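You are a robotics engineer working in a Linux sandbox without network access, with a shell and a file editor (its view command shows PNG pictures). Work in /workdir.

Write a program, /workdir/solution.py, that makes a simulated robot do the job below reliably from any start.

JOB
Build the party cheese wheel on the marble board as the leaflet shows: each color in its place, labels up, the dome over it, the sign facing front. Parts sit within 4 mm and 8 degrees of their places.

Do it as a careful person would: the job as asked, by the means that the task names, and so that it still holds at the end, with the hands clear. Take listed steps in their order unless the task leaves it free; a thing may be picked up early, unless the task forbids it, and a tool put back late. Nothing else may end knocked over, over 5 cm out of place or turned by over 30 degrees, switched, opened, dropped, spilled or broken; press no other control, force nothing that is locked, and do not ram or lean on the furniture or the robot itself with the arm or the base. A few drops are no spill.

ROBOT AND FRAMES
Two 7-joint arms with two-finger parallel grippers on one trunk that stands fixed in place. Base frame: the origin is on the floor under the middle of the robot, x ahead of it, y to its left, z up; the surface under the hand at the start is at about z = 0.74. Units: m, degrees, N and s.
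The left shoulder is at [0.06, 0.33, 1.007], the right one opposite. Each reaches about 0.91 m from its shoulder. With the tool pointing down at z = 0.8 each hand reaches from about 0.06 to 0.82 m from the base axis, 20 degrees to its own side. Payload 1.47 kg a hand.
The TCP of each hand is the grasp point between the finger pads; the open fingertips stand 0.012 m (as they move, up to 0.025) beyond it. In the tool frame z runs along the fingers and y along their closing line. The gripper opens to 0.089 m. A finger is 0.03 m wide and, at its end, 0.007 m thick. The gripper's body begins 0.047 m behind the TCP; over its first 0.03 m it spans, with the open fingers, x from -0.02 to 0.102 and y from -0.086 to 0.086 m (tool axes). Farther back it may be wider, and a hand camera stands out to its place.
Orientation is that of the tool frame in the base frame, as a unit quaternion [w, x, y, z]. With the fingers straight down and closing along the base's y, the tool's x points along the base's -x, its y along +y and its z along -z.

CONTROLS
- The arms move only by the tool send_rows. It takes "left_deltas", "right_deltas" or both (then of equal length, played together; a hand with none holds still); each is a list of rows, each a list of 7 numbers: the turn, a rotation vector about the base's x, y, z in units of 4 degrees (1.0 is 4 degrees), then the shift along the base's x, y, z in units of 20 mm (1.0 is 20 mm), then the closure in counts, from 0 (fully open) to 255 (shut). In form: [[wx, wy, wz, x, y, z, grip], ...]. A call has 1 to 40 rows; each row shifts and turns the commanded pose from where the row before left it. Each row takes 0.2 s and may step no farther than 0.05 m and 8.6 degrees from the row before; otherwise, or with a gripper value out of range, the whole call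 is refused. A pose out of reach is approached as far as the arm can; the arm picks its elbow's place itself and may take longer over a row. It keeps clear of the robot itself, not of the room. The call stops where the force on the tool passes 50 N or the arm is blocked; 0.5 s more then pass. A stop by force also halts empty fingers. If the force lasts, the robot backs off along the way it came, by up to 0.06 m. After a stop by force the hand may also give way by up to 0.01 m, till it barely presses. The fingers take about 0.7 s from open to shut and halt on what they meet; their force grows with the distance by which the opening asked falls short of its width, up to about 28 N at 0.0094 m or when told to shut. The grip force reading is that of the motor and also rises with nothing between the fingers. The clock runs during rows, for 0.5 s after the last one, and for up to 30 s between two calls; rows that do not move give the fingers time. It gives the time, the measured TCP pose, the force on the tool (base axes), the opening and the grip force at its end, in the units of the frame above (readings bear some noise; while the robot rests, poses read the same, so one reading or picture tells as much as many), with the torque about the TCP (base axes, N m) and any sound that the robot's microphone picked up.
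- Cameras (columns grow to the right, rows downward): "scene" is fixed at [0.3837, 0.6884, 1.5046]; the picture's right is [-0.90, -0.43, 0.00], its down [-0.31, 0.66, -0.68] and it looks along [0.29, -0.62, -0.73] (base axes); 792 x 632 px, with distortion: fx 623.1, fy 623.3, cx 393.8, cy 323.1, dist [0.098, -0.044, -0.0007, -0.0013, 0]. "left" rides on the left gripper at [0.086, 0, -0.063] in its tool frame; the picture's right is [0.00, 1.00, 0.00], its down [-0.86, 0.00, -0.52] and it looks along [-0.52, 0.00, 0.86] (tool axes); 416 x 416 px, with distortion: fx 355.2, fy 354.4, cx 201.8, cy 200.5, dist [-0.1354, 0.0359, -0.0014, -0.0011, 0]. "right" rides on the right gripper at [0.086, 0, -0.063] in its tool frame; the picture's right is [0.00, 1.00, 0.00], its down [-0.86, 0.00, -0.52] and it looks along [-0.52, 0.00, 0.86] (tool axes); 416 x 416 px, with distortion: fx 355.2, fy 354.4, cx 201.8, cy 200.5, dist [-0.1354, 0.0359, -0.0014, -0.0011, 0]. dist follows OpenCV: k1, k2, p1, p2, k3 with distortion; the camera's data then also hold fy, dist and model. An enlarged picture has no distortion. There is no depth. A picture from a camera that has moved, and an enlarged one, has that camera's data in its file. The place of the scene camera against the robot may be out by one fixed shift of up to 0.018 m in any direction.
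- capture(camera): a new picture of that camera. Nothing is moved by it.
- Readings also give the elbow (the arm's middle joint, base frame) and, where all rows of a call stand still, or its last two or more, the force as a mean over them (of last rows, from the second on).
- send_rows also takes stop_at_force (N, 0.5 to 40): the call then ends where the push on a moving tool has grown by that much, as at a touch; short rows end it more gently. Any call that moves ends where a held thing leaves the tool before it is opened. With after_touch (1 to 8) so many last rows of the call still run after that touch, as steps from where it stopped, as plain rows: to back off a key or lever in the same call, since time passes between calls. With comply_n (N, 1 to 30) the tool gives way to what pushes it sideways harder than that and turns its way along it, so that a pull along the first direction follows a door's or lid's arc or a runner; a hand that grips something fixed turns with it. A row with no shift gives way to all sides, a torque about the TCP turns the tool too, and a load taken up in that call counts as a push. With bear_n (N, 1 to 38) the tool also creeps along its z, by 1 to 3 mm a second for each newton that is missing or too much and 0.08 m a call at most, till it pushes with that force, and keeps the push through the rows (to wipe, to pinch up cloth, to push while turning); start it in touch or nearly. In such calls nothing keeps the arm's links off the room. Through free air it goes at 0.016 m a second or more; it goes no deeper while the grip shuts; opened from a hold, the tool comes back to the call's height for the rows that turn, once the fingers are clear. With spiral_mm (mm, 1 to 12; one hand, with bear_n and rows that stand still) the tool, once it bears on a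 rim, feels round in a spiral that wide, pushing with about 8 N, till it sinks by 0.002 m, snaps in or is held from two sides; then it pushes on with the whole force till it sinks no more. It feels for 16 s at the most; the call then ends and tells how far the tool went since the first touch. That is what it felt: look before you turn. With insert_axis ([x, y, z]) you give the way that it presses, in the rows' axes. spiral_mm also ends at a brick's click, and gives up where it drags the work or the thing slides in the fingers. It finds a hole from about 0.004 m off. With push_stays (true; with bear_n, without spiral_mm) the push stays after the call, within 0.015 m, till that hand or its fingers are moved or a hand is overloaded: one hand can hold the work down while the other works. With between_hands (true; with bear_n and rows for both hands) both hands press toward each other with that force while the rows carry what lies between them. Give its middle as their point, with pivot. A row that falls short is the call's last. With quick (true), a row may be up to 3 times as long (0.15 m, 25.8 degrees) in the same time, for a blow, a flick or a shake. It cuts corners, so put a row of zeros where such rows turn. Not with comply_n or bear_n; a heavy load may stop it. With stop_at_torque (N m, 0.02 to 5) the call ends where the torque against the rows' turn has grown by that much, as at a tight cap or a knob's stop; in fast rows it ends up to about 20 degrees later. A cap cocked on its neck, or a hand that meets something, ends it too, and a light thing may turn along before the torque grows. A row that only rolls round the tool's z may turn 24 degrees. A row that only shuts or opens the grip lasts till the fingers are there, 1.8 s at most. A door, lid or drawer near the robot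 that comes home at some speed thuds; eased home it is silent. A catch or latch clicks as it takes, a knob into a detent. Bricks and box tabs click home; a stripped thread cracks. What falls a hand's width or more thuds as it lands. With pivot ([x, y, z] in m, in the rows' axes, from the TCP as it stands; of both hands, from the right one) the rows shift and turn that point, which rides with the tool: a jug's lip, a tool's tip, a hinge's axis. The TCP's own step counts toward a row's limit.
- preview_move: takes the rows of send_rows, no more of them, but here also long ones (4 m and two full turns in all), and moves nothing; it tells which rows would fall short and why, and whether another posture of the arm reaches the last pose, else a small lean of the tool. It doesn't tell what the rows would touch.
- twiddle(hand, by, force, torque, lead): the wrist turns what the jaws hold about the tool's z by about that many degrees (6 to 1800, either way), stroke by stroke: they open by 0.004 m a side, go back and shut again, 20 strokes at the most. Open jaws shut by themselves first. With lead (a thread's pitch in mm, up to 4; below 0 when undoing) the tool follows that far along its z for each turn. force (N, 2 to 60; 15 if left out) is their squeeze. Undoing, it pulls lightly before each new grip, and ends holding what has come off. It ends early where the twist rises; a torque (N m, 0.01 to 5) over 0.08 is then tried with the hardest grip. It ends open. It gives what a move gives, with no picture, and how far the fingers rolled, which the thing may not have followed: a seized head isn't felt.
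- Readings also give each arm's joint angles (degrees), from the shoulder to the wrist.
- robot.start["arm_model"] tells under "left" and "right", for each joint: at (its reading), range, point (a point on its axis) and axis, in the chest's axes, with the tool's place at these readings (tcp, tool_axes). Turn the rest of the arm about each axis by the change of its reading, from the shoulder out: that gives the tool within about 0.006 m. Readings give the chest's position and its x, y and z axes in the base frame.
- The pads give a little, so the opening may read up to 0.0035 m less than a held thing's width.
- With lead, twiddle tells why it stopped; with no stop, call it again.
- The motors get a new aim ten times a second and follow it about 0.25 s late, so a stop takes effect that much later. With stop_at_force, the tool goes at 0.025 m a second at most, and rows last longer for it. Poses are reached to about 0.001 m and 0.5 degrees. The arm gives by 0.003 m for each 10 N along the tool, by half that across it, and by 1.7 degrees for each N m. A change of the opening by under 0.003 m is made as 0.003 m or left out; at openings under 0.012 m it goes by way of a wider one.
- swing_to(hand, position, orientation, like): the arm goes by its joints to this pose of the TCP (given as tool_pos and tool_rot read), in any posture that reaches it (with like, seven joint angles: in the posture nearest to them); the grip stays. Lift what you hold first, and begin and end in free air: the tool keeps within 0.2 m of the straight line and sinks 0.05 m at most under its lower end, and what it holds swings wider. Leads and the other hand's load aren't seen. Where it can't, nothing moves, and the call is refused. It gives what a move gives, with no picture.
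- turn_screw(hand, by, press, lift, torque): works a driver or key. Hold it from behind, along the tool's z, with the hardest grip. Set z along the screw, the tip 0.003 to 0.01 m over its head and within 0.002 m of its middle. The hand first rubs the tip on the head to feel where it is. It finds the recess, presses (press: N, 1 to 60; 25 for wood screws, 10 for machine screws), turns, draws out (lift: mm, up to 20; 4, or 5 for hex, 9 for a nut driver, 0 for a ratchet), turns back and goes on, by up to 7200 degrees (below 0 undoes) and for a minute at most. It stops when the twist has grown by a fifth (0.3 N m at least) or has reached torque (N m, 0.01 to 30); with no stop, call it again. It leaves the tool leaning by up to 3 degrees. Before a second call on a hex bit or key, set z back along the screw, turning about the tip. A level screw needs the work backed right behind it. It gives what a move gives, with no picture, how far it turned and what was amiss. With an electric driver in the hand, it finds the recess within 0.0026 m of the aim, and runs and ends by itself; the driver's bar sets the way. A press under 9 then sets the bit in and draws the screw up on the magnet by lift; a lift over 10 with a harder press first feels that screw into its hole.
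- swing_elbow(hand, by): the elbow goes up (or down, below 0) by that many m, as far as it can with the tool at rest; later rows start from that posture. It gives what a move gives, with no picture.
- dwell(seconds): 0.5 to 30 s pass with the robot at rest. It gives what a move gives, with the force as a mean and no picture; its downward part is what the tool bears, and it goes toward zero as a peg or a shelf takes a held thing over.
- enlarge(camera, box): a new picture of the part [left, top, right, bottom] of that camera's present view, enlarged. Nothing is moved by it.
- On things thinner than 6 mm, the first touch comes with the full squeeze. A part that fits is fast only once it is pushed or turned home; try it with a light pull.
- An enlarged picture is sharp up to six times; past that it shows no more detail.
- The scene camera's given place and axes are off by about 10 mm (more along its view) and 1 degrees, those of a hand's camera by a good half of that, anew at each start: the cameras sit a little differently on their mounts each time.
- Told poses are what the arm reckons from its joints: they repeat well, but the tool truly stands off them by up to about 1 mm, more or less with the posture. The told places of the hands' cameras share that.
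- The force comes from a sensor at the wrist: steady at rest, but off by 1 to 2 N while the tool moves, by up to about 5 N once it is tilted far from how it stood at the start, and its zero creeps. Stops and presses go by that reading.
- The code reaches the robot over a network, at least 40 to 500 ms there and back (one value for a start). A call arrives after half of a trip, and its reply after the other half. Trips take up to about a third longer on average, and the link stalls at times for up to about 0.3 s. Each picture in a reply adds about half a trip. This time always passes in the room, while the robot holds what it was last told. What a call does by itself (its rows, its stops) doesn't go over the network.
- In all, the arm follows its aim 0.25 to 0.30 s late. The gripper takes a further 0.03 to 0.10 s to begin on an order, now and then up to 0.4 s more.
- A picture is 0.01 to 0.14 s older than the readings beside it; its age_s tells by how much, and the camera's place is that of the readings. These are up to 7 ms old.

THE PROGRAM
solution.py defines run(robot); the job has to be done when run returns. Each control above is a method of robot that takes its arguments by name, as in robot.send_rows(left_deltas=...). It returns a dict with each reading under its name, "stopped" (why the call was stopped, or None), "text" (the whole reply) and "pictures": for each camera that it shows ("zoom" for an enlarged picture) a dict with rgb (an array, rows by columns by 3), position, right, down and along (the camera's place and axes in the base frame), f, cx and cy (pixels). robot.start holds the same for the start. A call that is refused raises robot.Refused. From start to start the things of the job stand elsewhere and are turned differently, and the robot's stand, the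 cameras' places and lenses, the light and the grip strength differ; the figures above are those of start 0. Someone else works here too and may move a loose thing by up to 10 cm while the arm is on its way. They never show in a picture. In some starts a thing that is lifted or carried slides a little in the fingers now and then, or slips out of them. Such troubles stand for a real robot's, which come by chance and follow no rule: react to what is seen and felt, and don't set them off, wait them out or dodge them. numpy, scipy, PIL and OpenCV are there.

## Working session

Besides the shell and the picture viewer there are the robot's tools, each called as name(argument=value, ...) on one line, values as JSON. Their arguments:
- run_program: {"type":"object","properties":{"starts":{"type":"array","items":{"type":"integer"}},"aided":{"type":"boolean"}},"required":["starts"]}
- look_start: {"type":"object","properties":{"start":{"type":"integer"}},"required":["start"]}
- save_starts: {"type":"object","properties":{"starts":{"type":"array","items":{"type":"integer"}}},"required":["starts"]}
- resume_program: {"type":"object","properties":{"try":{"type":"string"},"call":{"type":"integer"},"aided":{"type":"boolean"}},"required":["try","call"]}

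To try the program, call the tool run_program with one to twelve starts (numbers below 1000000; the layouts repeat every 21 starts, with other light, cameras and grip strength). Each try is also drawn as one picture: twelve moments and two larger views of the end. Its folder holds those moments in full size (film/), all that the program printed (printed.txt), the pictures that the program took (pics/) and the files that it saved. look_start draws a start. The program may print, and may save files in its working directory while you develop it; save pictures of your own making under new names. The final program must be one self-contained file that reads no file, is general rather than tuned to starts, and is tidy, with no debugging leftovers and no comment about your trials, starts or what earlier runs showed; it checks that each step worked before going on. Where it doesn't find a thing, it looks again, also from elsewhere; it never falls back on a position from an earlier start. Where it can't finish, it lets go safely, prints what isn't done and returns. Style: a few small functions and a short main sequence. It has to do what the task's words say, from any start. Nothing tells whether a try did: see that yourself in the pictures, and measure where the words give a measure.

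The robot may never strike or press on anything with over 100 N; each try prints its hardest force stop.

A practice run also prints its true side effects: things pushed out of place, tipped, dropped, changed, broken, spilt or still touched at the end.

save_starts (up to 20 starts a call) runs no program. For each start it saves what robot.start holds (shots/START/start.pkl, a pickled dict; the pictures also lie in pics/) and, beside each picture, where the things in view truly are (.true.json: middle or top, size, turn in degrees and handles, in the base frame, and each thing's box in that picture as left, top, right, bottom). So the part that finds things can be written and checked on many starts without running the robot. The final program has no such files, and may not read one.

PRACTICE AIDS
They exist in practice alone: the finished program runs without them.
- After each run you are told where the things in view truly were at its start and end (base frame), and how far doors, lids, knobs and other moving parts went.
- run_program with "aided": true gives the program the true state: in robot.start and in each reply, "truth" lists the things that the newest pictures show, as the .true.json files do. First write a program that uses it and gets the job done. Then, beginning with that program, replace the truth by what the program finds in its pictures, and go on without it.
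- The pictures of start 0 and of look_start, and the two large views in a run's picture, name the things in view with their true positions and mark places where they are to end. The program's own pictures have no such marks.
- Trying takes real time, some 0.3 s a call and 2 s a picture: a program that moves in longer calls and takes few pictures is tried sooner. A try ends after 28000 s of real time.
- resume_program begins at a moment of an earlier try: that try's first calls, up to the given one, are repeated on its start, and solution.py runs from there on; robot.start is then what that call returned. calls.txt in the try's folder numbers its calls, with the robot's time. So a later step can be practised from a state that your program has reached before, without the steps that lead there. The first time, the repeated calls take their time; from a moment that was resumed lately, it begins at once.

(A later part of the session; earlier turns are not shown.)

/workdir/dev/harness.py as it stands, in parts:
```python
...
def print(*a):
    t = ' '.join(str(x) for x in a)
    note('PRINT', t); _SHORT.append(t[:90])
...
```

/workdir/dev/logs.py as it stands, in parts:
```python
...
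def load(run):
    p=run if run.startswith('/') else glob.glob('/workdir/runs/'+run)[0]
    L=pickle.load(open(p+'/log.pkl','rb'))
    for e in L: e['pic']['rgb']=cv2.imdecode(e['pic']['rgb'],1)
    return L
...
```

View /workdir/dev/m1.png

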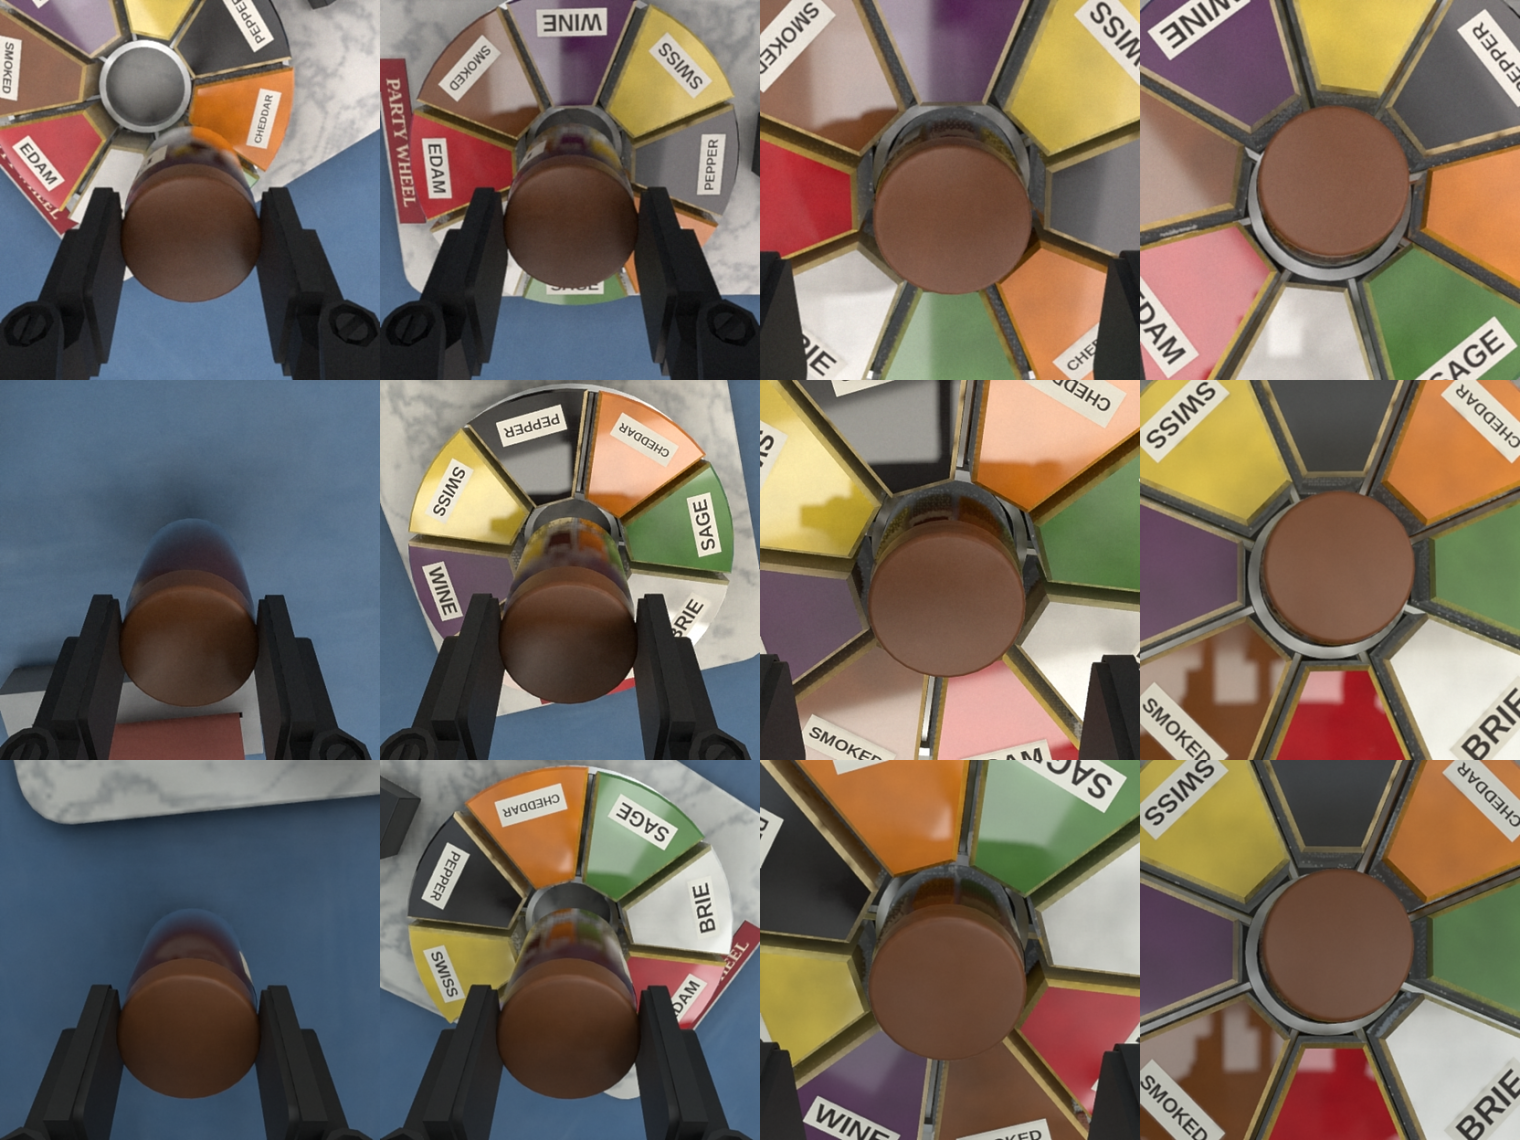

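run_program(starts=[20058,20059,20060,20061,20062,20063,20064,20065,20066,20067,20068,20069])

```text
start 20058: the program ran to its end; ended at 804 s after 537 calls; force stops 0; side effects: none; picture: runs/031_start20058/film.png
truly, at the start (base frame, m): edam cheese piece middle [0.539, -0.366, 0.762], turned -154.0 degrees; brie cheese piece middle [0.418, 0.195, 0.762], turned -113.0 degrees; sage cheese piece middle [0.747, -0.166, 0.762], turned -56.0 degrees; cheddar cheese piece middle [0.529, 0.411, 0.762], turned -50.0 degrees; pepper cheese piece middle [0.423, -0.11, 0.762], turned 61.0 degrees; swiss cheese piece middle [0.548, -0.159, 0.762], turned -166.0 degrees; wine cheese piece middle [0.647, -0.304, 0.762], turned -52.0 degrees; smoked cheese piece middle [0.525, 0.304, 0.762], turned 160.0 degrees; fig jam jar middle [0.801, -0.427, 0.772], turned -147.0 degrees; cheese dome middle [0.7, 0.337, 0.794], turned -91.0 degrees; sign post middle [0.646, -0.467, 0.798], turned 35.0 degrees; wheel price sign middle [0.731, -0.334, 0.779], turned -90.0 degrees; marble board middle [0.618, 0.005, 0.763], turned -90.0 degrees; sign block middle [0.73, -0.31, 0.751], turned -90.0 degrees
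truly, at the end (base frame, m): edam cheese piece middle [0.547, 0.005, 0.782], turned -90.0 degrees; brie cheese piece middle [0.562, -0.034, 0.782], turned -44.0 degrees; sage cheese piece middle [0.6, -0.049, 0.782], turned 0.0 degrees; cheddar cheese piece middle [0.638, -0.033, 0.782], turned 45.0 degrees; pepper cheese piece middle [0.654, 0.006, 0.782], turned 90.0 degrees; swiss cheese piece middle [0.638, 0.043, 0.782], turned 135.0 degrees; wine cheese piece middle [0.6, 0.059, 0.782], turned 180.0 degrees; smoked cheese piece middle [0.562, 0.043, 0.782], turned -135.0 degrees; fig jam jar middle [0.6, 0.006, 0.792], turned -90.0 degrees; cheese dome middle [0.6, 0.004, 0.814], turned 85.0 degrees; sign post middle [0.722, 0.005, 0.822], turned 90.0 degrees; wheel price sign middle [0.721, 0.006, 0.897], turned -90.0 degrees
sage: the hand was stopped as it rose
The party wheel is built.

start 20059: the program ran to its end; ended at 780 s after 512 calls; force stops 0; side effects: none; picture: runs/031_start20059/film.png
truly, at the start (base frame, m): edam cheese piece middle [0.448, -0.101, 0.762], turned -135.0 degrees; brie cheese piece middle [0.533, 0.31, 0.762], turned 116.0 degrees; sage cheese piece middle [0.602, -0.412, 0.762], turned -175.0 degrees; cheddar cheese piece middle [0.434, 0.048, 0.762], turned -114.0 degrees; pepper cheese piece middle [0.552, 0.182, 0.762], turned -34.0 degrees; swiss cheese piece middle [0.639, -0.249, 0.762], turned 74.0 degrees; wine cheese piece middle [0.456, -0.274, 0.762], turned -143.0 degrees; smoked cheese piece middle [0.732, 0.178, 0.762], turned -165.0 degrees; fig jam jar middle [0.634, -0.149, 0.772], turned 28.0 degrees; cheese dome middle [0.731, 0.384, 0.794], turned -61.0 degrees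; sign post middle [0.822, -0.406, 0.798], turned 62.0 degrees; wheel price sign middle [0.782, -0.286, 0.779], turned -97.0 degrees; marble board middle [0.668, 0.005, 0.763], turned -90.0 degrees
truly, at the end (base frame, m): edam cheese piece middle [0.596, 0.005, 0.782], turned -90.0 degrees; brie cheese piece middle [0.612, -0.033, 0.782], turned -45.0 degrees; sage cheese piece middle [0.65, -0.049, 0.782], turned 0.0 degrees; cheddar cheese piece middle [0.689, -0.033, 0.782], turned 45.0 degrees; pepper cheese piece middle [0.705, 0.005, 0.782], turned 89.0 degrees; swiss cheese piece middle [0.689, 0.044, 0.782], turned 135.0 degrees; wine cheese piece middle [0.65, 0.059, 0.782], turned 179.0 degrees; smoked cheese piece middle [0.612, 0.043, 0.782], turned -135.0 degrees; fig jam jar middle [0.651, 0.006, 0.792], turned -88.0 degrees; cheese dome middle [0.651, 0.005, 0.814], turned -62.0 degrees; sign post middle [0.772, 0.006, 0.822], turned 90.0 degrees; wheel price sign middle [0.771, 0.006, 0.897], turned -90.0 degrees
The party wheel is built.

start 20060: the program ran to its end; ended at 1035 s after 625 calls; force stops 0; side effects: none; picture: runs/031_start20060/film.png
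truly, at the start (base frame, m): edam cheese piece middle [0.535, -0.57, 0.762], turned 41.0 degrees; brie cheese piece middle [0.401, 0.012, 0.762], turned 124.0 degrees; sage cheese piece middle [0.645, -0.46, 0.762], turned 169.0 degrees; cheddar cheese piece middle [0.392, -0.108, 0.762], turned -157.0 degrees; pepper cheese piece middle [0.51, 0.047, 0.762], turned -51.0 degrees; swiss cheese piece middle [0.523, -0.471, 0.762], turned 113.0 degrees; wine cheese piece middle [0.605, -0.371, 0.762], turned -119.0 degrees; smoked cheese piece middle [0.607, 0.047, 0.762], turned 82.0 degrees; fig jam jar middle [0.335, -0.205, 0.772], turned 111.0 degrees; cheese dome middle [0.884, 0.159, 0.794], turned 3.0 degrees; sign post middle [0.749, -0.317, 0.798], turned -131.0 degrees; wheel price sign middle [0.731, -0.484, 0.779], turned -90.0 degrees; marble board middle [0.618, -0.145, 0.763], turned -90.0 degrees; sign block middle [0.73, -0.46, 0.751], turned -90.0 degrees
truly, at the end (base frame, m): edam cheese piece middle [0.546, -0.144, 0.782], turned -90.0 degrees; brie cheese piece middle [0.563, -0.182, 0.782], turned -45.0 degrees; sage cheese piece middle [0.601, -0.199, 0.782], turned 0.0 degrees; cheddar cheese piece middle [0.639, -0.183, 0.782], turned 45.0 degrees; pepper cheese piece middle [0.655, -0.144, 0.782], turned 90.0 degrees; swiss cheese piece middle [0.639, -0.107, 0.782], turned 135.0 degrees; wine cheese piece middle [0.6, -0.09, 0.782], turned -179.0 degrees; smoked cheese piece middle [0.562, -0.106, 0.782], turned -135.0 degrees; fig jam jar middle [0.6, -0.144, 0.792], turned -88.0 degrees; cheese dome middle [0.601, -0.145, 0.814], turned -66.0 degrees; sign post middle [0.722, -0.144, 0.822], turned -90.0 degrees; wheel price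 sign middle [0.721, -0.144, 0.897], turned -90.0 degrees
sage: the arm was stopped on its way
sage: the arm was stopped on its way
edam: it is no longer where it was
The party wheel is built.

start 20061: the program ran to its end; ended at 820 s after 533 calls; force stops 0; side effects: none; picture: runs/031_start20061/film.png
truly, at the start (base frame, m): edam cheese piece middle [0.431, -0.213, 0.762], turned 5.0 degrees; brie cheese piece middle [0.597, 0.08, 0.762], turned -45.0 degrees; sage cheese piece middle [0.621, -0.277, 0.762], turned 115.0 degrees; cheddar cheese piece middle [0.611, 0.236, 0.762], turned -76.0 degrees; pepper cheese piece middle [0.438, 0.065, 0.762], turned 162.0 degrees; swiss cheese piece middle [0.496, -0.487, 0.762], turned 112.0 degrees; wine cheese piece middle [0.348, -0.321, 0.762], turned 155.0 degrees; smoked cheese piece middle [0.513, 0.308, 0.762], turned 30.0 degrees; fig jam jar middle [0.764, -0.496, 0.772], turned 40.0 degrees; cheese dome middle [0.778, 0.201, 0.794], turned -22.0 degrees; sign post middle [0.727, -0.249, 0.798], turned -84.0 degrees; wheel price sign middle [0.674, -0.485, 0.779], turned -73.0 degrees; marble board middle [0.618, -0.095, 0.763], turned -90.0 degrees
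truly, at the end (base frame, m): edam cheese piece middle [0.546, -0.095, 0.782], turned -90.0 degrees; brie cheese piece middle [0.562, -0.134, 0.782], turned -45.0 degrees; sage cheese piece middle [0.6, -0.149, 0.782], turned 0.0 degrees; cheddar cheese piece middle [0.639, -0.133, 0.782], turned 45.0 degrees; pepper cheese piece middle [0.654, -0.095, 0.782], turned 90.0 degrees; swiss cheese piece middle [0.638, -0.056, 0.782], turned 135.0 degrees; wine cheese piece middle [0.6, -0.041, 0.782], turned -179.0 degrees; smoked cheese piece middle [0.563, -0.057, 0.782], turned -135.0 degrees; fig jam jar middle [0.601, -0.094, 0.792], turned -88.0 degrees; cheese dome middle [0.601, -0.095, 0.814], turned -22.0 degrees; sign post middle [0.722, -0.095, 0.822], turned -90.0 degrees; wheel price sign middle [0.721, -0.095, 0.897], turned -90.0 degrees
The party wheel is built.

start 20062: the program ran to its end; ended at 745 s after 554 calls; force stops 0; side effects: none; picture: runs/031_start20062/film.png
truly, at the start (base frame, m): edam cheese piece middle [0.355, -0.058, 0.762], turned -19.0 degrees; brie cheese piece middle [0.591, 0.188, 0.762], turned -15.0 degrees; sage cheese piece middle [0.548, -0.172, 0.762], turned 167.0 degrees; cheddar cheese piece middle [0.422, 0.275, 0.762], turned -175.0 degrees; pepper cheese piece middle [0.427, 0.143, 0.762], turned -142.0 degrees; swiss cheese piece middle [0.379, -0.222, 0.762], turned -157.0 degrees; wine cheese piece middle [0.742, -0.144, 0.762], turned 175.0 degrees; smoked cheese piece middle [0.435, 0.372, 0.762], turned -66.0 degrees; fig jam jar middle [0.68, 0.173, 0.772], turned -127.0 degrees; cheese dome middle [0.753, 0.411, 0.794], turned 123.0 degrees; sign post middle [0.592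, -0.236, 0.798], turned -71.0 degrees; wheel price sign middle [0.764, -0.359, 0.779], turned -78.0 degrees; marble board middle [0.618, 0.005, 0.763], turned -90.0 degrees
truly, at the end (base frame, m): brie cheese piece middle [0.562, -0.034, 0.782], turned -45.0 degrees; sage cheese piece middle [0.601, -0.049, 0.782], turned 0.0 degrees; cheddar cheese piece middle [0.639, -0.034, 0.782], turned 45.0 degrees; pepper cheese piece middle [0.654, 0.005, 0.782], turned 90.0 degrees; swiss cheese piece middle [0.639, 0.043, 0.782], turned 135.0 degrees; wine cheese piece middle [0.6, 0.059, 0.782], turned -180.0 degrees; smoked cheese piece middle [0.562, 0.043, 0.782], turned -135.0 degrees; fig jam jar middle [0.6, 0.004, 0.792], turned -91.0 degrees; cheese dome middle [0.602, 0.006, 0.814], turned 123.0 degrees; sign post middle [0.722, 0.005, 0.822], turned -90.0 degrees; wheel price sign middle [0.721, 0.006, 0.897], turned -90.0 degrees
edam: it is no longer where it was
The party wheel is built.

start 20063: the program ran to its end; ended at 817 s after 524 calls; force stops 0; side effects: none; picture: runs/031_start20063/film.png
truly, at the start (base frame, m): edam cheese piece middle [0.819, -0.39, 0.762], turned 47.0 degrees; brie cheese piece middle [0.409, 0.048, 0.762], turned 101.0 degrees; sage cheese piece middle [0.41, -0.347, 0.762], turned -71.0 degrees; cheddar cheese piece middle [0.488, 0.313, 0.762], turned 158.0 degrees; pepper cheese piece middle [0.729, 0.169, 0.762], turned 74.0 degrees; swiss cheese piece middle [0.543, -0.2, 0.762], turned -164.0 degrees; wine cheese piece middle [0.442, -0.164, 0.762], turned 69.0 degrees; smoked cheese piece middle [0.539, 0.172, 0.762], turned 7.0 degrees; fig jam jar middle [0.505, -0.275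, 0.772], turned -162.0 degrees; cheese dome middle [0.668, 0.417, 0.794], turned 154.0 degrees; sign post middle [0.624, -0.348, 0.798], turned 50.0 degrees; wheel price sign middle [0.655, -0.259, 0.779], turned -94.0 degrees; marble board middle [0.618, 0.005, 0.763], turned -90.0 degrees; sign block middle [0.656, -0.235, 0.751], turned -94.0 degrees
truly, at the end (base frame, m): edam cheese piece middle [0.547, 0.005, 0.782], turned -90.0 degrees; brie cheese piece middle [0.562, -0.032, 0.782], turned -45.0 degrees; sage cheese piece middle [0.6, -0.048, 0.782], turned 0.0 degrees; cheddar cheese piece middle [0.638, -0.034, 0.782], turned 45.0 degrees; pepper cheese piece middle [0.654, 0.005, 0.782], turned 90.0 degrees; swiss cheese piece middle [0.639, 0.043, 0.782], turned 135.0 degrees; wine cheese piece middle [0.6, 0.059, 0.782], turned 180.0 degrees; smoked cheese piece middle [0.562, 0.043, 0.782], turned -135.0 degrees; fig jam jar middle [0.6, 0.005, 0.792], turned -90.0 degrees; cheese dome middle [0.601, 0.004, 0.814], turned 156.0 degrees; sign post middle [0.722, 0.005, 0.822], turned 90.0 degrees; wheel price sign middle [0.72, 0.006, 0.897], turned -90.0 degrees
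sage: it is no longer where it was
The party wheel is built.

start 20064: the program ran to its end; ended at 778 s after 531 calls; force stops 0; side effects: none; picture: runs/031_start20064/film.png
truly, at the start (base frame, m): edam cheese piece middle [0.405, -0.048, 0.762], turned -63.0 degrees; brie cheese piece middle [0.695, 0.206, 0.762], turned -179.0 degrees; sage cheese piece middle [0.555, -0.102, 0.762], turned -95.0 degrees; cheddar cheese piece middle [0.561, 0.259, 0.762], turned 92.0 degrees; pepper cheese piece middle [0.494, 0.428, 0.762], turned 159.0 degrees; swiss cheese piece middle [0.433, -0.305, 0.762], turned 114.0 degrees; wine cheese piece middle [0.61, -0.303, 0.762], turned -116.0 degrees; smoked cheese piece middle [0.618, 0.359, 0.762], turned 22.0 degrees; fig jam jar middle [0.765, -0.168, 0.772], turned -41.0 degrees; cheese dome middle [0.811, 0.376, 0.794], turned -101.0 degrees; sign post middle [0.657, -0.086, 0.798], turned -36.0 degrees; wheel price sign middle [0.719, -0.321, 0.779], turned -93.0 degrees; marble board middle [0.618, 0.055, 0.763], turned -90.0 degrees; sign block middle [0.72, -0.297, 0.751], turned -93.0 degrees
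truly, at the end (base frame, m): edam cheese piece middle [0.546, 0.055, 0.782], turned -90.0 degrees; brie cheese piece middle [0.562, 0.017, 0.782], turned -45.0 degrees; sage cheese piece middle [0.601, 0.002, 0.782], turned 0.0 degrees; cheddar cheese piece middle [0.639, 0.017, 0.782], turned 45.0 degrees; pepper cheese piece middle [0.655, 0.055, 0.782], turned 90.0 degrees; swiss cheese piece middle [0.638, 0.093, 0.782], turned 135.0 degrees; wine cheese piece middle [0.6, 0.109, 0.782], turned 180.0 degrees; smoked cheese piece middle [0.562, 0.093, 0.782], turned -135.0 degrees; fig jam jar middle [0.6, 0.055, 0.792], turned -90.0 degrees; cheese dome middle [0.601, 0.055, 0.814], turned -145.0 degrees; sign post middle [0.722, 0.056, 0.822], turned -90.0 degrees; wheel price sign middle [0.722, 0.056, 0.897], turned -90.0 degrees
The party wheel is built.

start 20065: the program ran to its end; ended at 1144 s after 730 calls; force stops 0; side effects: none; picture: runs/031_start20065/film.png
truly, at the start (base frame, m): edam cheese piece middle [0.698, -0.202, 0.762], turned -86.0 degrees; brie cheese piece middle [0.737, 0.114, 0.762], turned 96.0 degrees; sage cheese piece middle [0.438, -0.358, 0.762], turned 61.0 degrees; cheddar cheese piece middle [0.536, 0.37, 0.762], turned 6.0 degrees; pepper cheese piece middle [0.421, 0.129, 0.762], turned -101.0 degrees; swiss cheese piece middle [0.546, -0.327, 0.762], turned -158.0 degrees; wine cheese piece middle [0.591, -0.207, 0.762], turned 83.0 degrees; smoked cheese piece middle [0.56, 0.285, 0.762], turned -44.0 degrees; fig jam jar middle [0.431, -0.212, 0.772], turned -18.0 degrees; cheese dome middle [0.802, 0.322, 0.794], turned 43.0 degrees; sign post middle [0.786, -0.398, 0.798],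 turned 127.0 degrees; wheel price sign middle [0.71, -0.425, 0.779], turned -87.0 degrees; marble board middle [0.618, -0.045, 0.763], turned -90.0 degrees
truly, at the end (base frame, m): edam cheese piece middle [0.546, -0.044, 0.782], turned -90.0 degrees; brie cheese piece middle [0.562, -0.082, 0.782], turned -45.0 degrees; sage cheese piece middle [0.601, -0.098, 0.782], turned 0.0 degrees; cheddar cheese piece middle [0.638, -0.083, 0.782], turned 45.0 degrees; pepper cheese piece middle [0.654, -0.045, 0.782], turned 90.0 degrees; swiss cheese piece middle [0.639, -0.007, 0.782], turned 135.0 degrees; wine cheese piece middle [0.6, 0.008, 0.782], turned -180.0 degrees; smoked cheese piece middle [0.562, -0.007, 0.782], turned -135.0 degrees; fig jam jar middle [0.6, -0.044, 0.792], turned -89.0 degrees; cheese dome middle [0.601, -0.045, 0.814], turned 58.0 degrees; sign post middle [0.722, -0.045, 0.822], turned 90.0 degrees; wheel price sign middle [0.722, -0.044, 0.897], turned -90.0 degrees
swiss: the hand was stopped as it rose
pepper: it is no longer where it was
brie: the arm was stopped on its way
The party wheel is built.

start 20066: the program ran to its end; ended at 732 s after 530 calls; force stops 0; side effects: none; picture: runs/031_start20066/film.png
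truly, at the start (base frame, m): edam cheese piece middle [0.542, -0.501, 0.762], turned -83.0 degrees; brie cheese piece middle [0.648, 0.166, 0.762], turned -6.0 degrees; sage cheese piece middle [0.375, -0.164, 0.762], turned -90.0 degrees; cheddar cheese piece middle [0.488, 0.173, 0.762], turned 11.0 degrees; pepper cheese piece middle [0.386, 0.018, 0.762], turned 101.0 degrees; swiss cheese piece middle [0.541, -0.4, 0.762], turned -167.0 degrees; wine cheese piece middle [0.693, -0.324, 0.762], turned -35.0 degrees; smoked cheese piece middle [0.543, 0.071, 0.762], turned 96.0 degrees; fig jam jar middle [0.545, -0.283, 0.772], turned 153.0 degrees; cheese dome middle [0.758, 0.328, 0.794], turned -112.0 degrees; sign post middle [0.779, 0.073, 0.798], turned -107.0 degrees; wheel price sign middle [0.747, -0.474, 0.779], turned -93.0 degrees; marble board middle [0.618, -0.095, 0.763], turned -90.0 degrees
truly, at the end (base frame, m): edam cheese piece middle [0.547, -0.094, 0.782], turned -90.0 degrees; brie cheese piece middle [0.562, -0.133, 0.782], turned -45.0 degrees; sage cheese piece middle [0.6, -0.148, 0.782], turned 0.0 degrees; cheddar cheese piece middle [0.639, -0.133, 0.782], turned 46.0 degrees; pepper cheese piece middle [0.654, -0.094, 0.782], turned 90.0 degrees; swiss cheese piece middle [0.638, -0.057, 0.782], turned 135.0 degrees; wine cheese piece middle [0.6, -0.042, 0.782], turned -180.0 degrees; smoked cheese piece middle [0.562, -0.057, 0.782], turned -135.0 degrees; fig jam jar middle [0.6, -0.095, 0.792], turned -91.0 degrees; cheese dome middle [0.601, -0.097, 0.814], turned -172.0 degrees; sign post middle [0.722, -0.095, 0.822], turned -91.0 degrees; wheel price sign middle [0.72, -0.095, 0.897], turned -91.0 degrees
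The party wheel is built.

start 20067: the program ran to its end; ended at 659 s after 493 calls; force stops 0; side effects: none; picture: runs/031_start20067/film.png
truly, at the start (base frame, m): edam cheese piece middle [0.61, -0.423, 0.762], turned -130.0 degrees; brie cheese piece middle [0.527, 0.168, 0.762], turned -148.0 degrees; sage cheese piece middle [0.372, -0.349, 0.762], turned -21.0 degrees; cheddar cheese piece middle [0.52, 0.018, 0.762], turned -81.0 degrees; pepper cheese piece middle [0.625, 0.061, 0.762], turned 132.0 degrees; swiss cheese piece middle [0.694, -0.315, 0.762], turned -86.0 degrees; wine cheese piece middle [0.502, -0.333, 0.762], turned 88.0 degrees; smoked cheese piece middle [0.755, 0.013, 0.762], turned -67.0 degrees; fig jam jar middle [0.778, -0.319, 0.772], turned -20.0 degrees; cheese dome middle [0.776, 0.165, 0.794], turned -87.0 degrees; sign post middle [0.533, -0.525, 0.798], turned 144.0 degrees; wheel price sign middle [0.747, -0.463, 0.779], turned -114.0 degrees; marble board middle [0.618, -0.145, 0.763], turned -90.0 degrees
truly, at the end (base frame, m): edam cheese piece middle [0.546, -0.144, 0.782], turned -90.0 degrees; brie cheese piece middle [0.563, -0.182, 0.782], turned -45.0 degrees; sage cheese piece middle [0.6, -0.198, 0.782], turned 0.0 degrees; cheddar cheese piece middle [0.639, -0.183, 0.782], turned 45.0 degrees; pepper cheese piece middle [0.654, -0.145, 0.782], turned 90.0 degrees; swiss cheese piece middle [0.639, -0.106, 0.782], turned 135.0 degrees; wine cheese piece middle [0.6, -0.091, 0.782], turned 179.0 degrees; smoked cheese piece middle [0.562, -0.107, 0.782], turned -135.0 degrees; fig jam jar middle [0.601, -0.144, 0.792], turned -89.0 degrees; cheese dome middle [0.602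, -0.145, 0.814], turned -86.0 degrees; sign post middle [0.722, -0.145, 0.822], turned -90.0 degrees; wheel price sign middle [0.72, -0.145, 0.897], turned -90.0 degrees
The party wheel is built.

start 20068: the program ran to its end; ended at 763 s after 547 calls; force stops 0; side effects: none; picture: runs/031_start20068/film.png
truly, at the start (base frame, m): edam cheese piece middle [0.527, -0.362, 0.762], turned -85.0 degrees; brie cheese piece middle [0.399, -0.073, 0.762], turned -173.0 degrees; sage cheese piece middle [0.554, -0.485, 0.762], turned -150.0 degrees; cheddar cheese piece middle [0.408, 0.163, 0.762], turned -30.0 degrees; pepper cheese piece middle [0.459, 0.072, 0.762], turned 180.0 degrees; swiss cheese piece middle [0.632, -0.297, 0.762], turned -45.0 degrees; wine cheese piece middle [0.438, -0.272, 0.762], turned -159.0 degrees; smoked cheese piece middle [0.67, 0.091, 0.762], turned 23.0 degrees; fig jam jar middle [0.727, -0.26, 0.772], turned -58.0 degrees; cheese dome middle [0.847, 0.23, 0.794], turned -147.0 degrees; sign post middle [0.648, -0.377, 0.798], turned -94.0 degrees; wheel price sign middle [0.761, -0.471, 0.779], turned -79.0 degrees; marble board middle [0.618, -0.095, 0.763], turned -90.0 degrees
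truly, at the end (base frame, m): edam cheese piece middle [0.546, -0.095, 0.782], turned -90.0 degrees; brie cheese piece middle [0.563, -0.133, 0.782], turned -45.0 degrees; sage cheese piece middle [0.6, -0.148, 0.782], turned 0.0 degrees; cheddar cheese piece middle [0.639, -0.133, 0.782], turned 45.0 degrees; pepper cheese piece middle [0.655, -0.095, 0.782], turned 90.0 degrees; swiss cheese piece middle [0.638, -0.056, 0.782], turned 135.0 degrees; wine cheese piece middle [0.6, -0.042, 0.782], turned -180.0 degrees; smoked cheese piece middle [0.563, -0.057, 0.782], turned -135.0 degrees; fig jam jar middle [0.6, -0.094, 0.792], turned -90.0 degrees; cheese dome middle [0.6, -0.094, 0.814], turned -148.0 degrees; sign post middle [0.722, -0.095, 0.822], turned -90.0 degrees; wheel price sign middle [0.721, -0.095, 0.897], turned -90.0 degrees
brie: the hand was stopped as it rose
wine: it is no longer where it was
The party wheel is built.

start 20069: the program ran to its end; ended at 828 s after 592 calls; force stops 0; side effects: none; picture: runs/031_start20069/film.png
truly, at the start (base frame, m): edam cheese piece middle [0.614, -0.356, 0.762], turned 29.0 degrees; brie cheese piece middle [0.535, 0.172, 0.762], turned 69.0 degrees; sage cheese piece middle [0.865, -0.405, 0.762], turned -60.0 degrees; cheddar cheese piece middle [0.683, 0.243, 0.762], turned -86.0 degrees; pepper cheese piece middle [0.442, 0.301, 0.762], turned 13.0 degrees; swiss cheese piece middle [0.695, -0.224, 0.762], turned -32.0 degrees; wine cheese piece middle [0.485, -0.003, 0.762], turned 166.0 degrees; smoked cheese piece middle [0.651, 0.127, 0.762], turned 56.0 degrees; fig jam jar middle [0.572, -0.259, 0.772], turned 51.0 degrees; cheese dome middle [0.831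, 0.271, 0.794], turned -94.0 degrees; sign post middle [0.682, -0.312, 0.798], turned -83.0 degrees; wheel price sign middle [0.779, -0.391, 0.779], turned -86.0 degrees; marble board middle [0.668, -0.045, 0.763], turned -90.0 degrees
truly, at the end (base frame, m): edam cheese piece middle [0.596, -0.045, 0.782], turned -90.0 degrees; brie cheese piece middle [0.612, -0.084, 0.782], turned -45.0 degrees; sage cheese piece middle [0.65, -0.098, 0.782], turned 0.0 degrees; cheddar cheese piece middle [0.689, -0.083, 0.782], turned 45.0 degrees; pepper cheese piece middle [0.704, -0.044, 0.782], turned 90.0 degrees; swiss cheese piece middle [0.689, -0.006, 0.782], turned 135.0 degrees; wine cheese piece middle [0.65, 0.008, 0.782], turned -180.0 degrees; smoked cheese piece middle [0.612, -0.007, 0.782], turned -135.0 degrees; fig jam jar middle [0.65, -0.044, 0.792], turned -92.0 degrees; cheese dome middle [0.651, -0.045, 0.814], turned -155.0 degrees; sign post middle [0.772, -0.045, 0.822], turned -90.0 degrees; wheel price sign middle [0.773, -0.043, 0.897], turned -90.0 degrees
brie: it is no longer where it was
The party wheel is built.
```

View /workdir/runs/031_start20062/film.png

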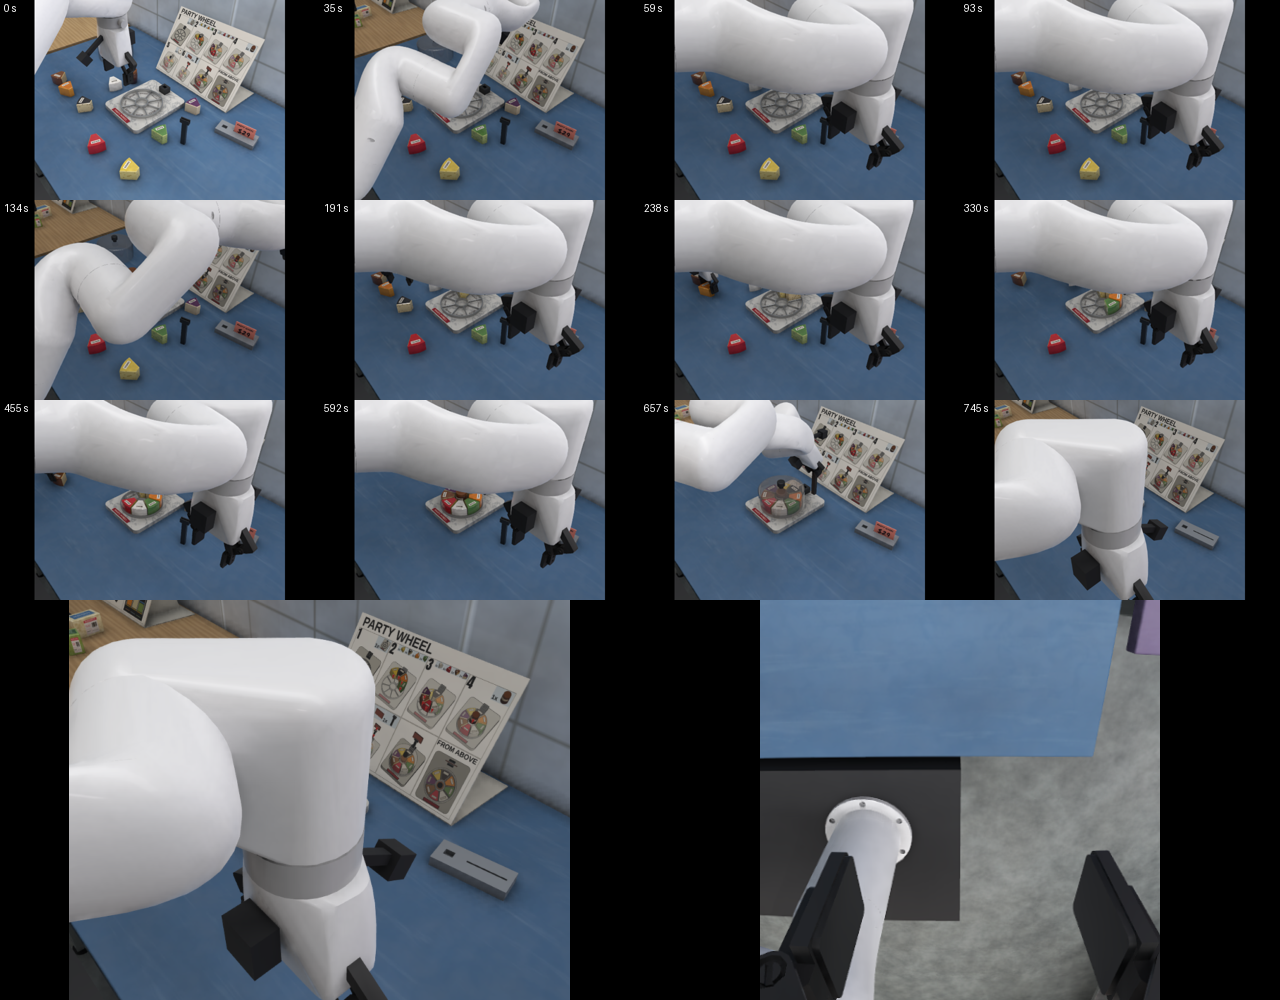

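```bash
cd /workdir && ls runs/031_start20062/pics | tail -12; grep -n -i "stop" runs/031_start20060/calls.txt | head; head -c 600 runs/031_start20060/calls.txt
```

```text
589_zoom.json
589_zoom.png
592_zoom.json
592_zoom.png
596_zoom.json
596_zoom.png
599_zoom.json
599_zoom.png
600_zoom.json
600_zoom.png
601_zoom.json
601_zoom.png
1 1.3 s send_rows
2 4.7 s swing_to
3 6.1 s send_rows
4 10.6 s swing_to
5 13.1 s swing_to
6 14.5 s swing_to
7 16.5 s send_rows
8 16.8 s enlarge
9 22.0 s swing_to
10 23.4 s swing_to
11 24.6 s send_rows
12 24.9 s enlarge
13 27.2 s swing_to
14 28.5 s send_rows
15 28.8 s enlarge
16 31.7 s swing_to
17 33.7 s swing_to
18 34.9 s send_rows
19 35.2 s enlarge
20 38.7 s swing_to
21 40.3 s swing_to
22 41.5 s send_rows
23 41.9 s enlarge
24 44.2 s swing_to
25 45.5 s send_rows
26 45.8 s enlarge
27 49.1 s swing_to
28 50.6 s swing_to
29 51.8 s send_rows
30 53.8 s swing_to
31 56.6 s swing_to
32 58.7 s send_rows
```

```bash
cd /workdir/dev && python3 - <<'E'
import cv2,glob,numpy as np
fs=sorted(glob.glob('/workdir/runs/031_start20062/pics/*_zoom.png'))[-4:]
print(fs)
cv2.imwrite('m1.png',np.hstack([cv2.resize(cv2.imread(f),(360,360),interpolation=cv2.INTER_AREA) for f in fs]))
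E
```

```text
['/workdir/runs/031_start20062/pics/596_zoom.png', '/workdir/runs/031_start20062/pics/599_zoom.png', '/workdir/runs/031_start20062/pics/600_zoom.png', '/workdir/runs/031_start20062/pics/601_zoom.png']
```

View /workdir/dev/m1.png

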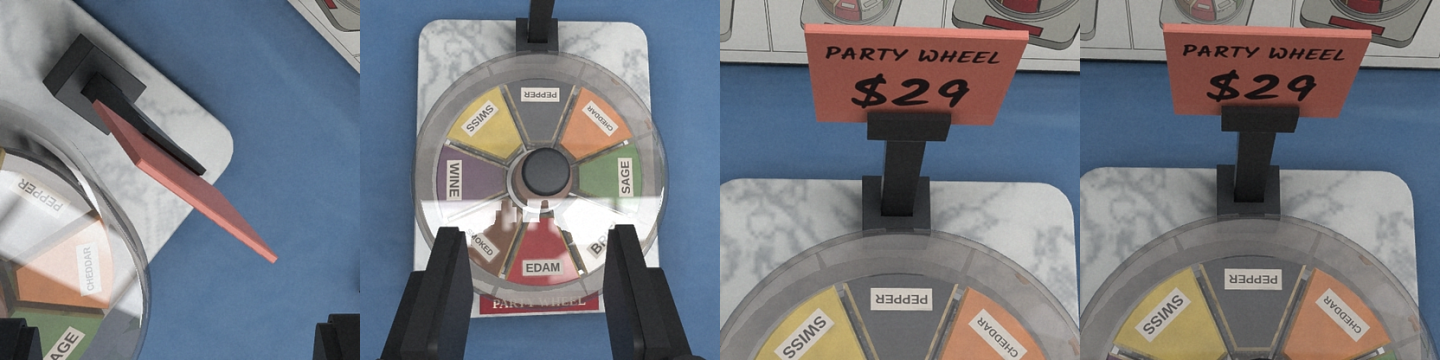

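```bash
cd /workdir/dev && cat > t_stop.py <<'E'
import sys,glob,cv2,json,numpy as np
# a trouble with a load is followed by a picture from high above the table (scan) after the survey
ims=[]
for s in sys.argv[1:]:
    fs=sorted(glob.glob(f'/workdir/runs/{s}/pics/*_zoom.png'))
    js=[json.load(open(f[:-3]+'json')) for f in fs]
    top=[abs(j['along'][2])>0.995 and j['position'][2]>1.1 for j in js]
    first=next(i for i,j in enumerate(js) if i>20 and j['position'][2]<0.97)
    last=-9
    for i in range(first,len(fs)):
        if top[i]:
            if i-last>8:
                for k in (i-1,i+1):
                    im=cv2.resize(cv2.imread(fs[k]),(230,230),interpolation=cv2.INTER_AREA); cv2.putText(im,s[-5:]+' '+fs[k].split('/')[-1][:3],(4,16),0,.5,(0,255,255),1); ims.append(im)
            last=i
ims+=[0*ims[0]]*(-len(ims)%6)
cv2.imwrite('m1.png',np.vstack([np.hstack(ims[k:k+6]) for k in range(0,len(ims),6)]))
print(len(ims))
E
python3 t_stop.py 031_start20058 031_start20060 031_start20065 031_start20068
```

```text
18
```

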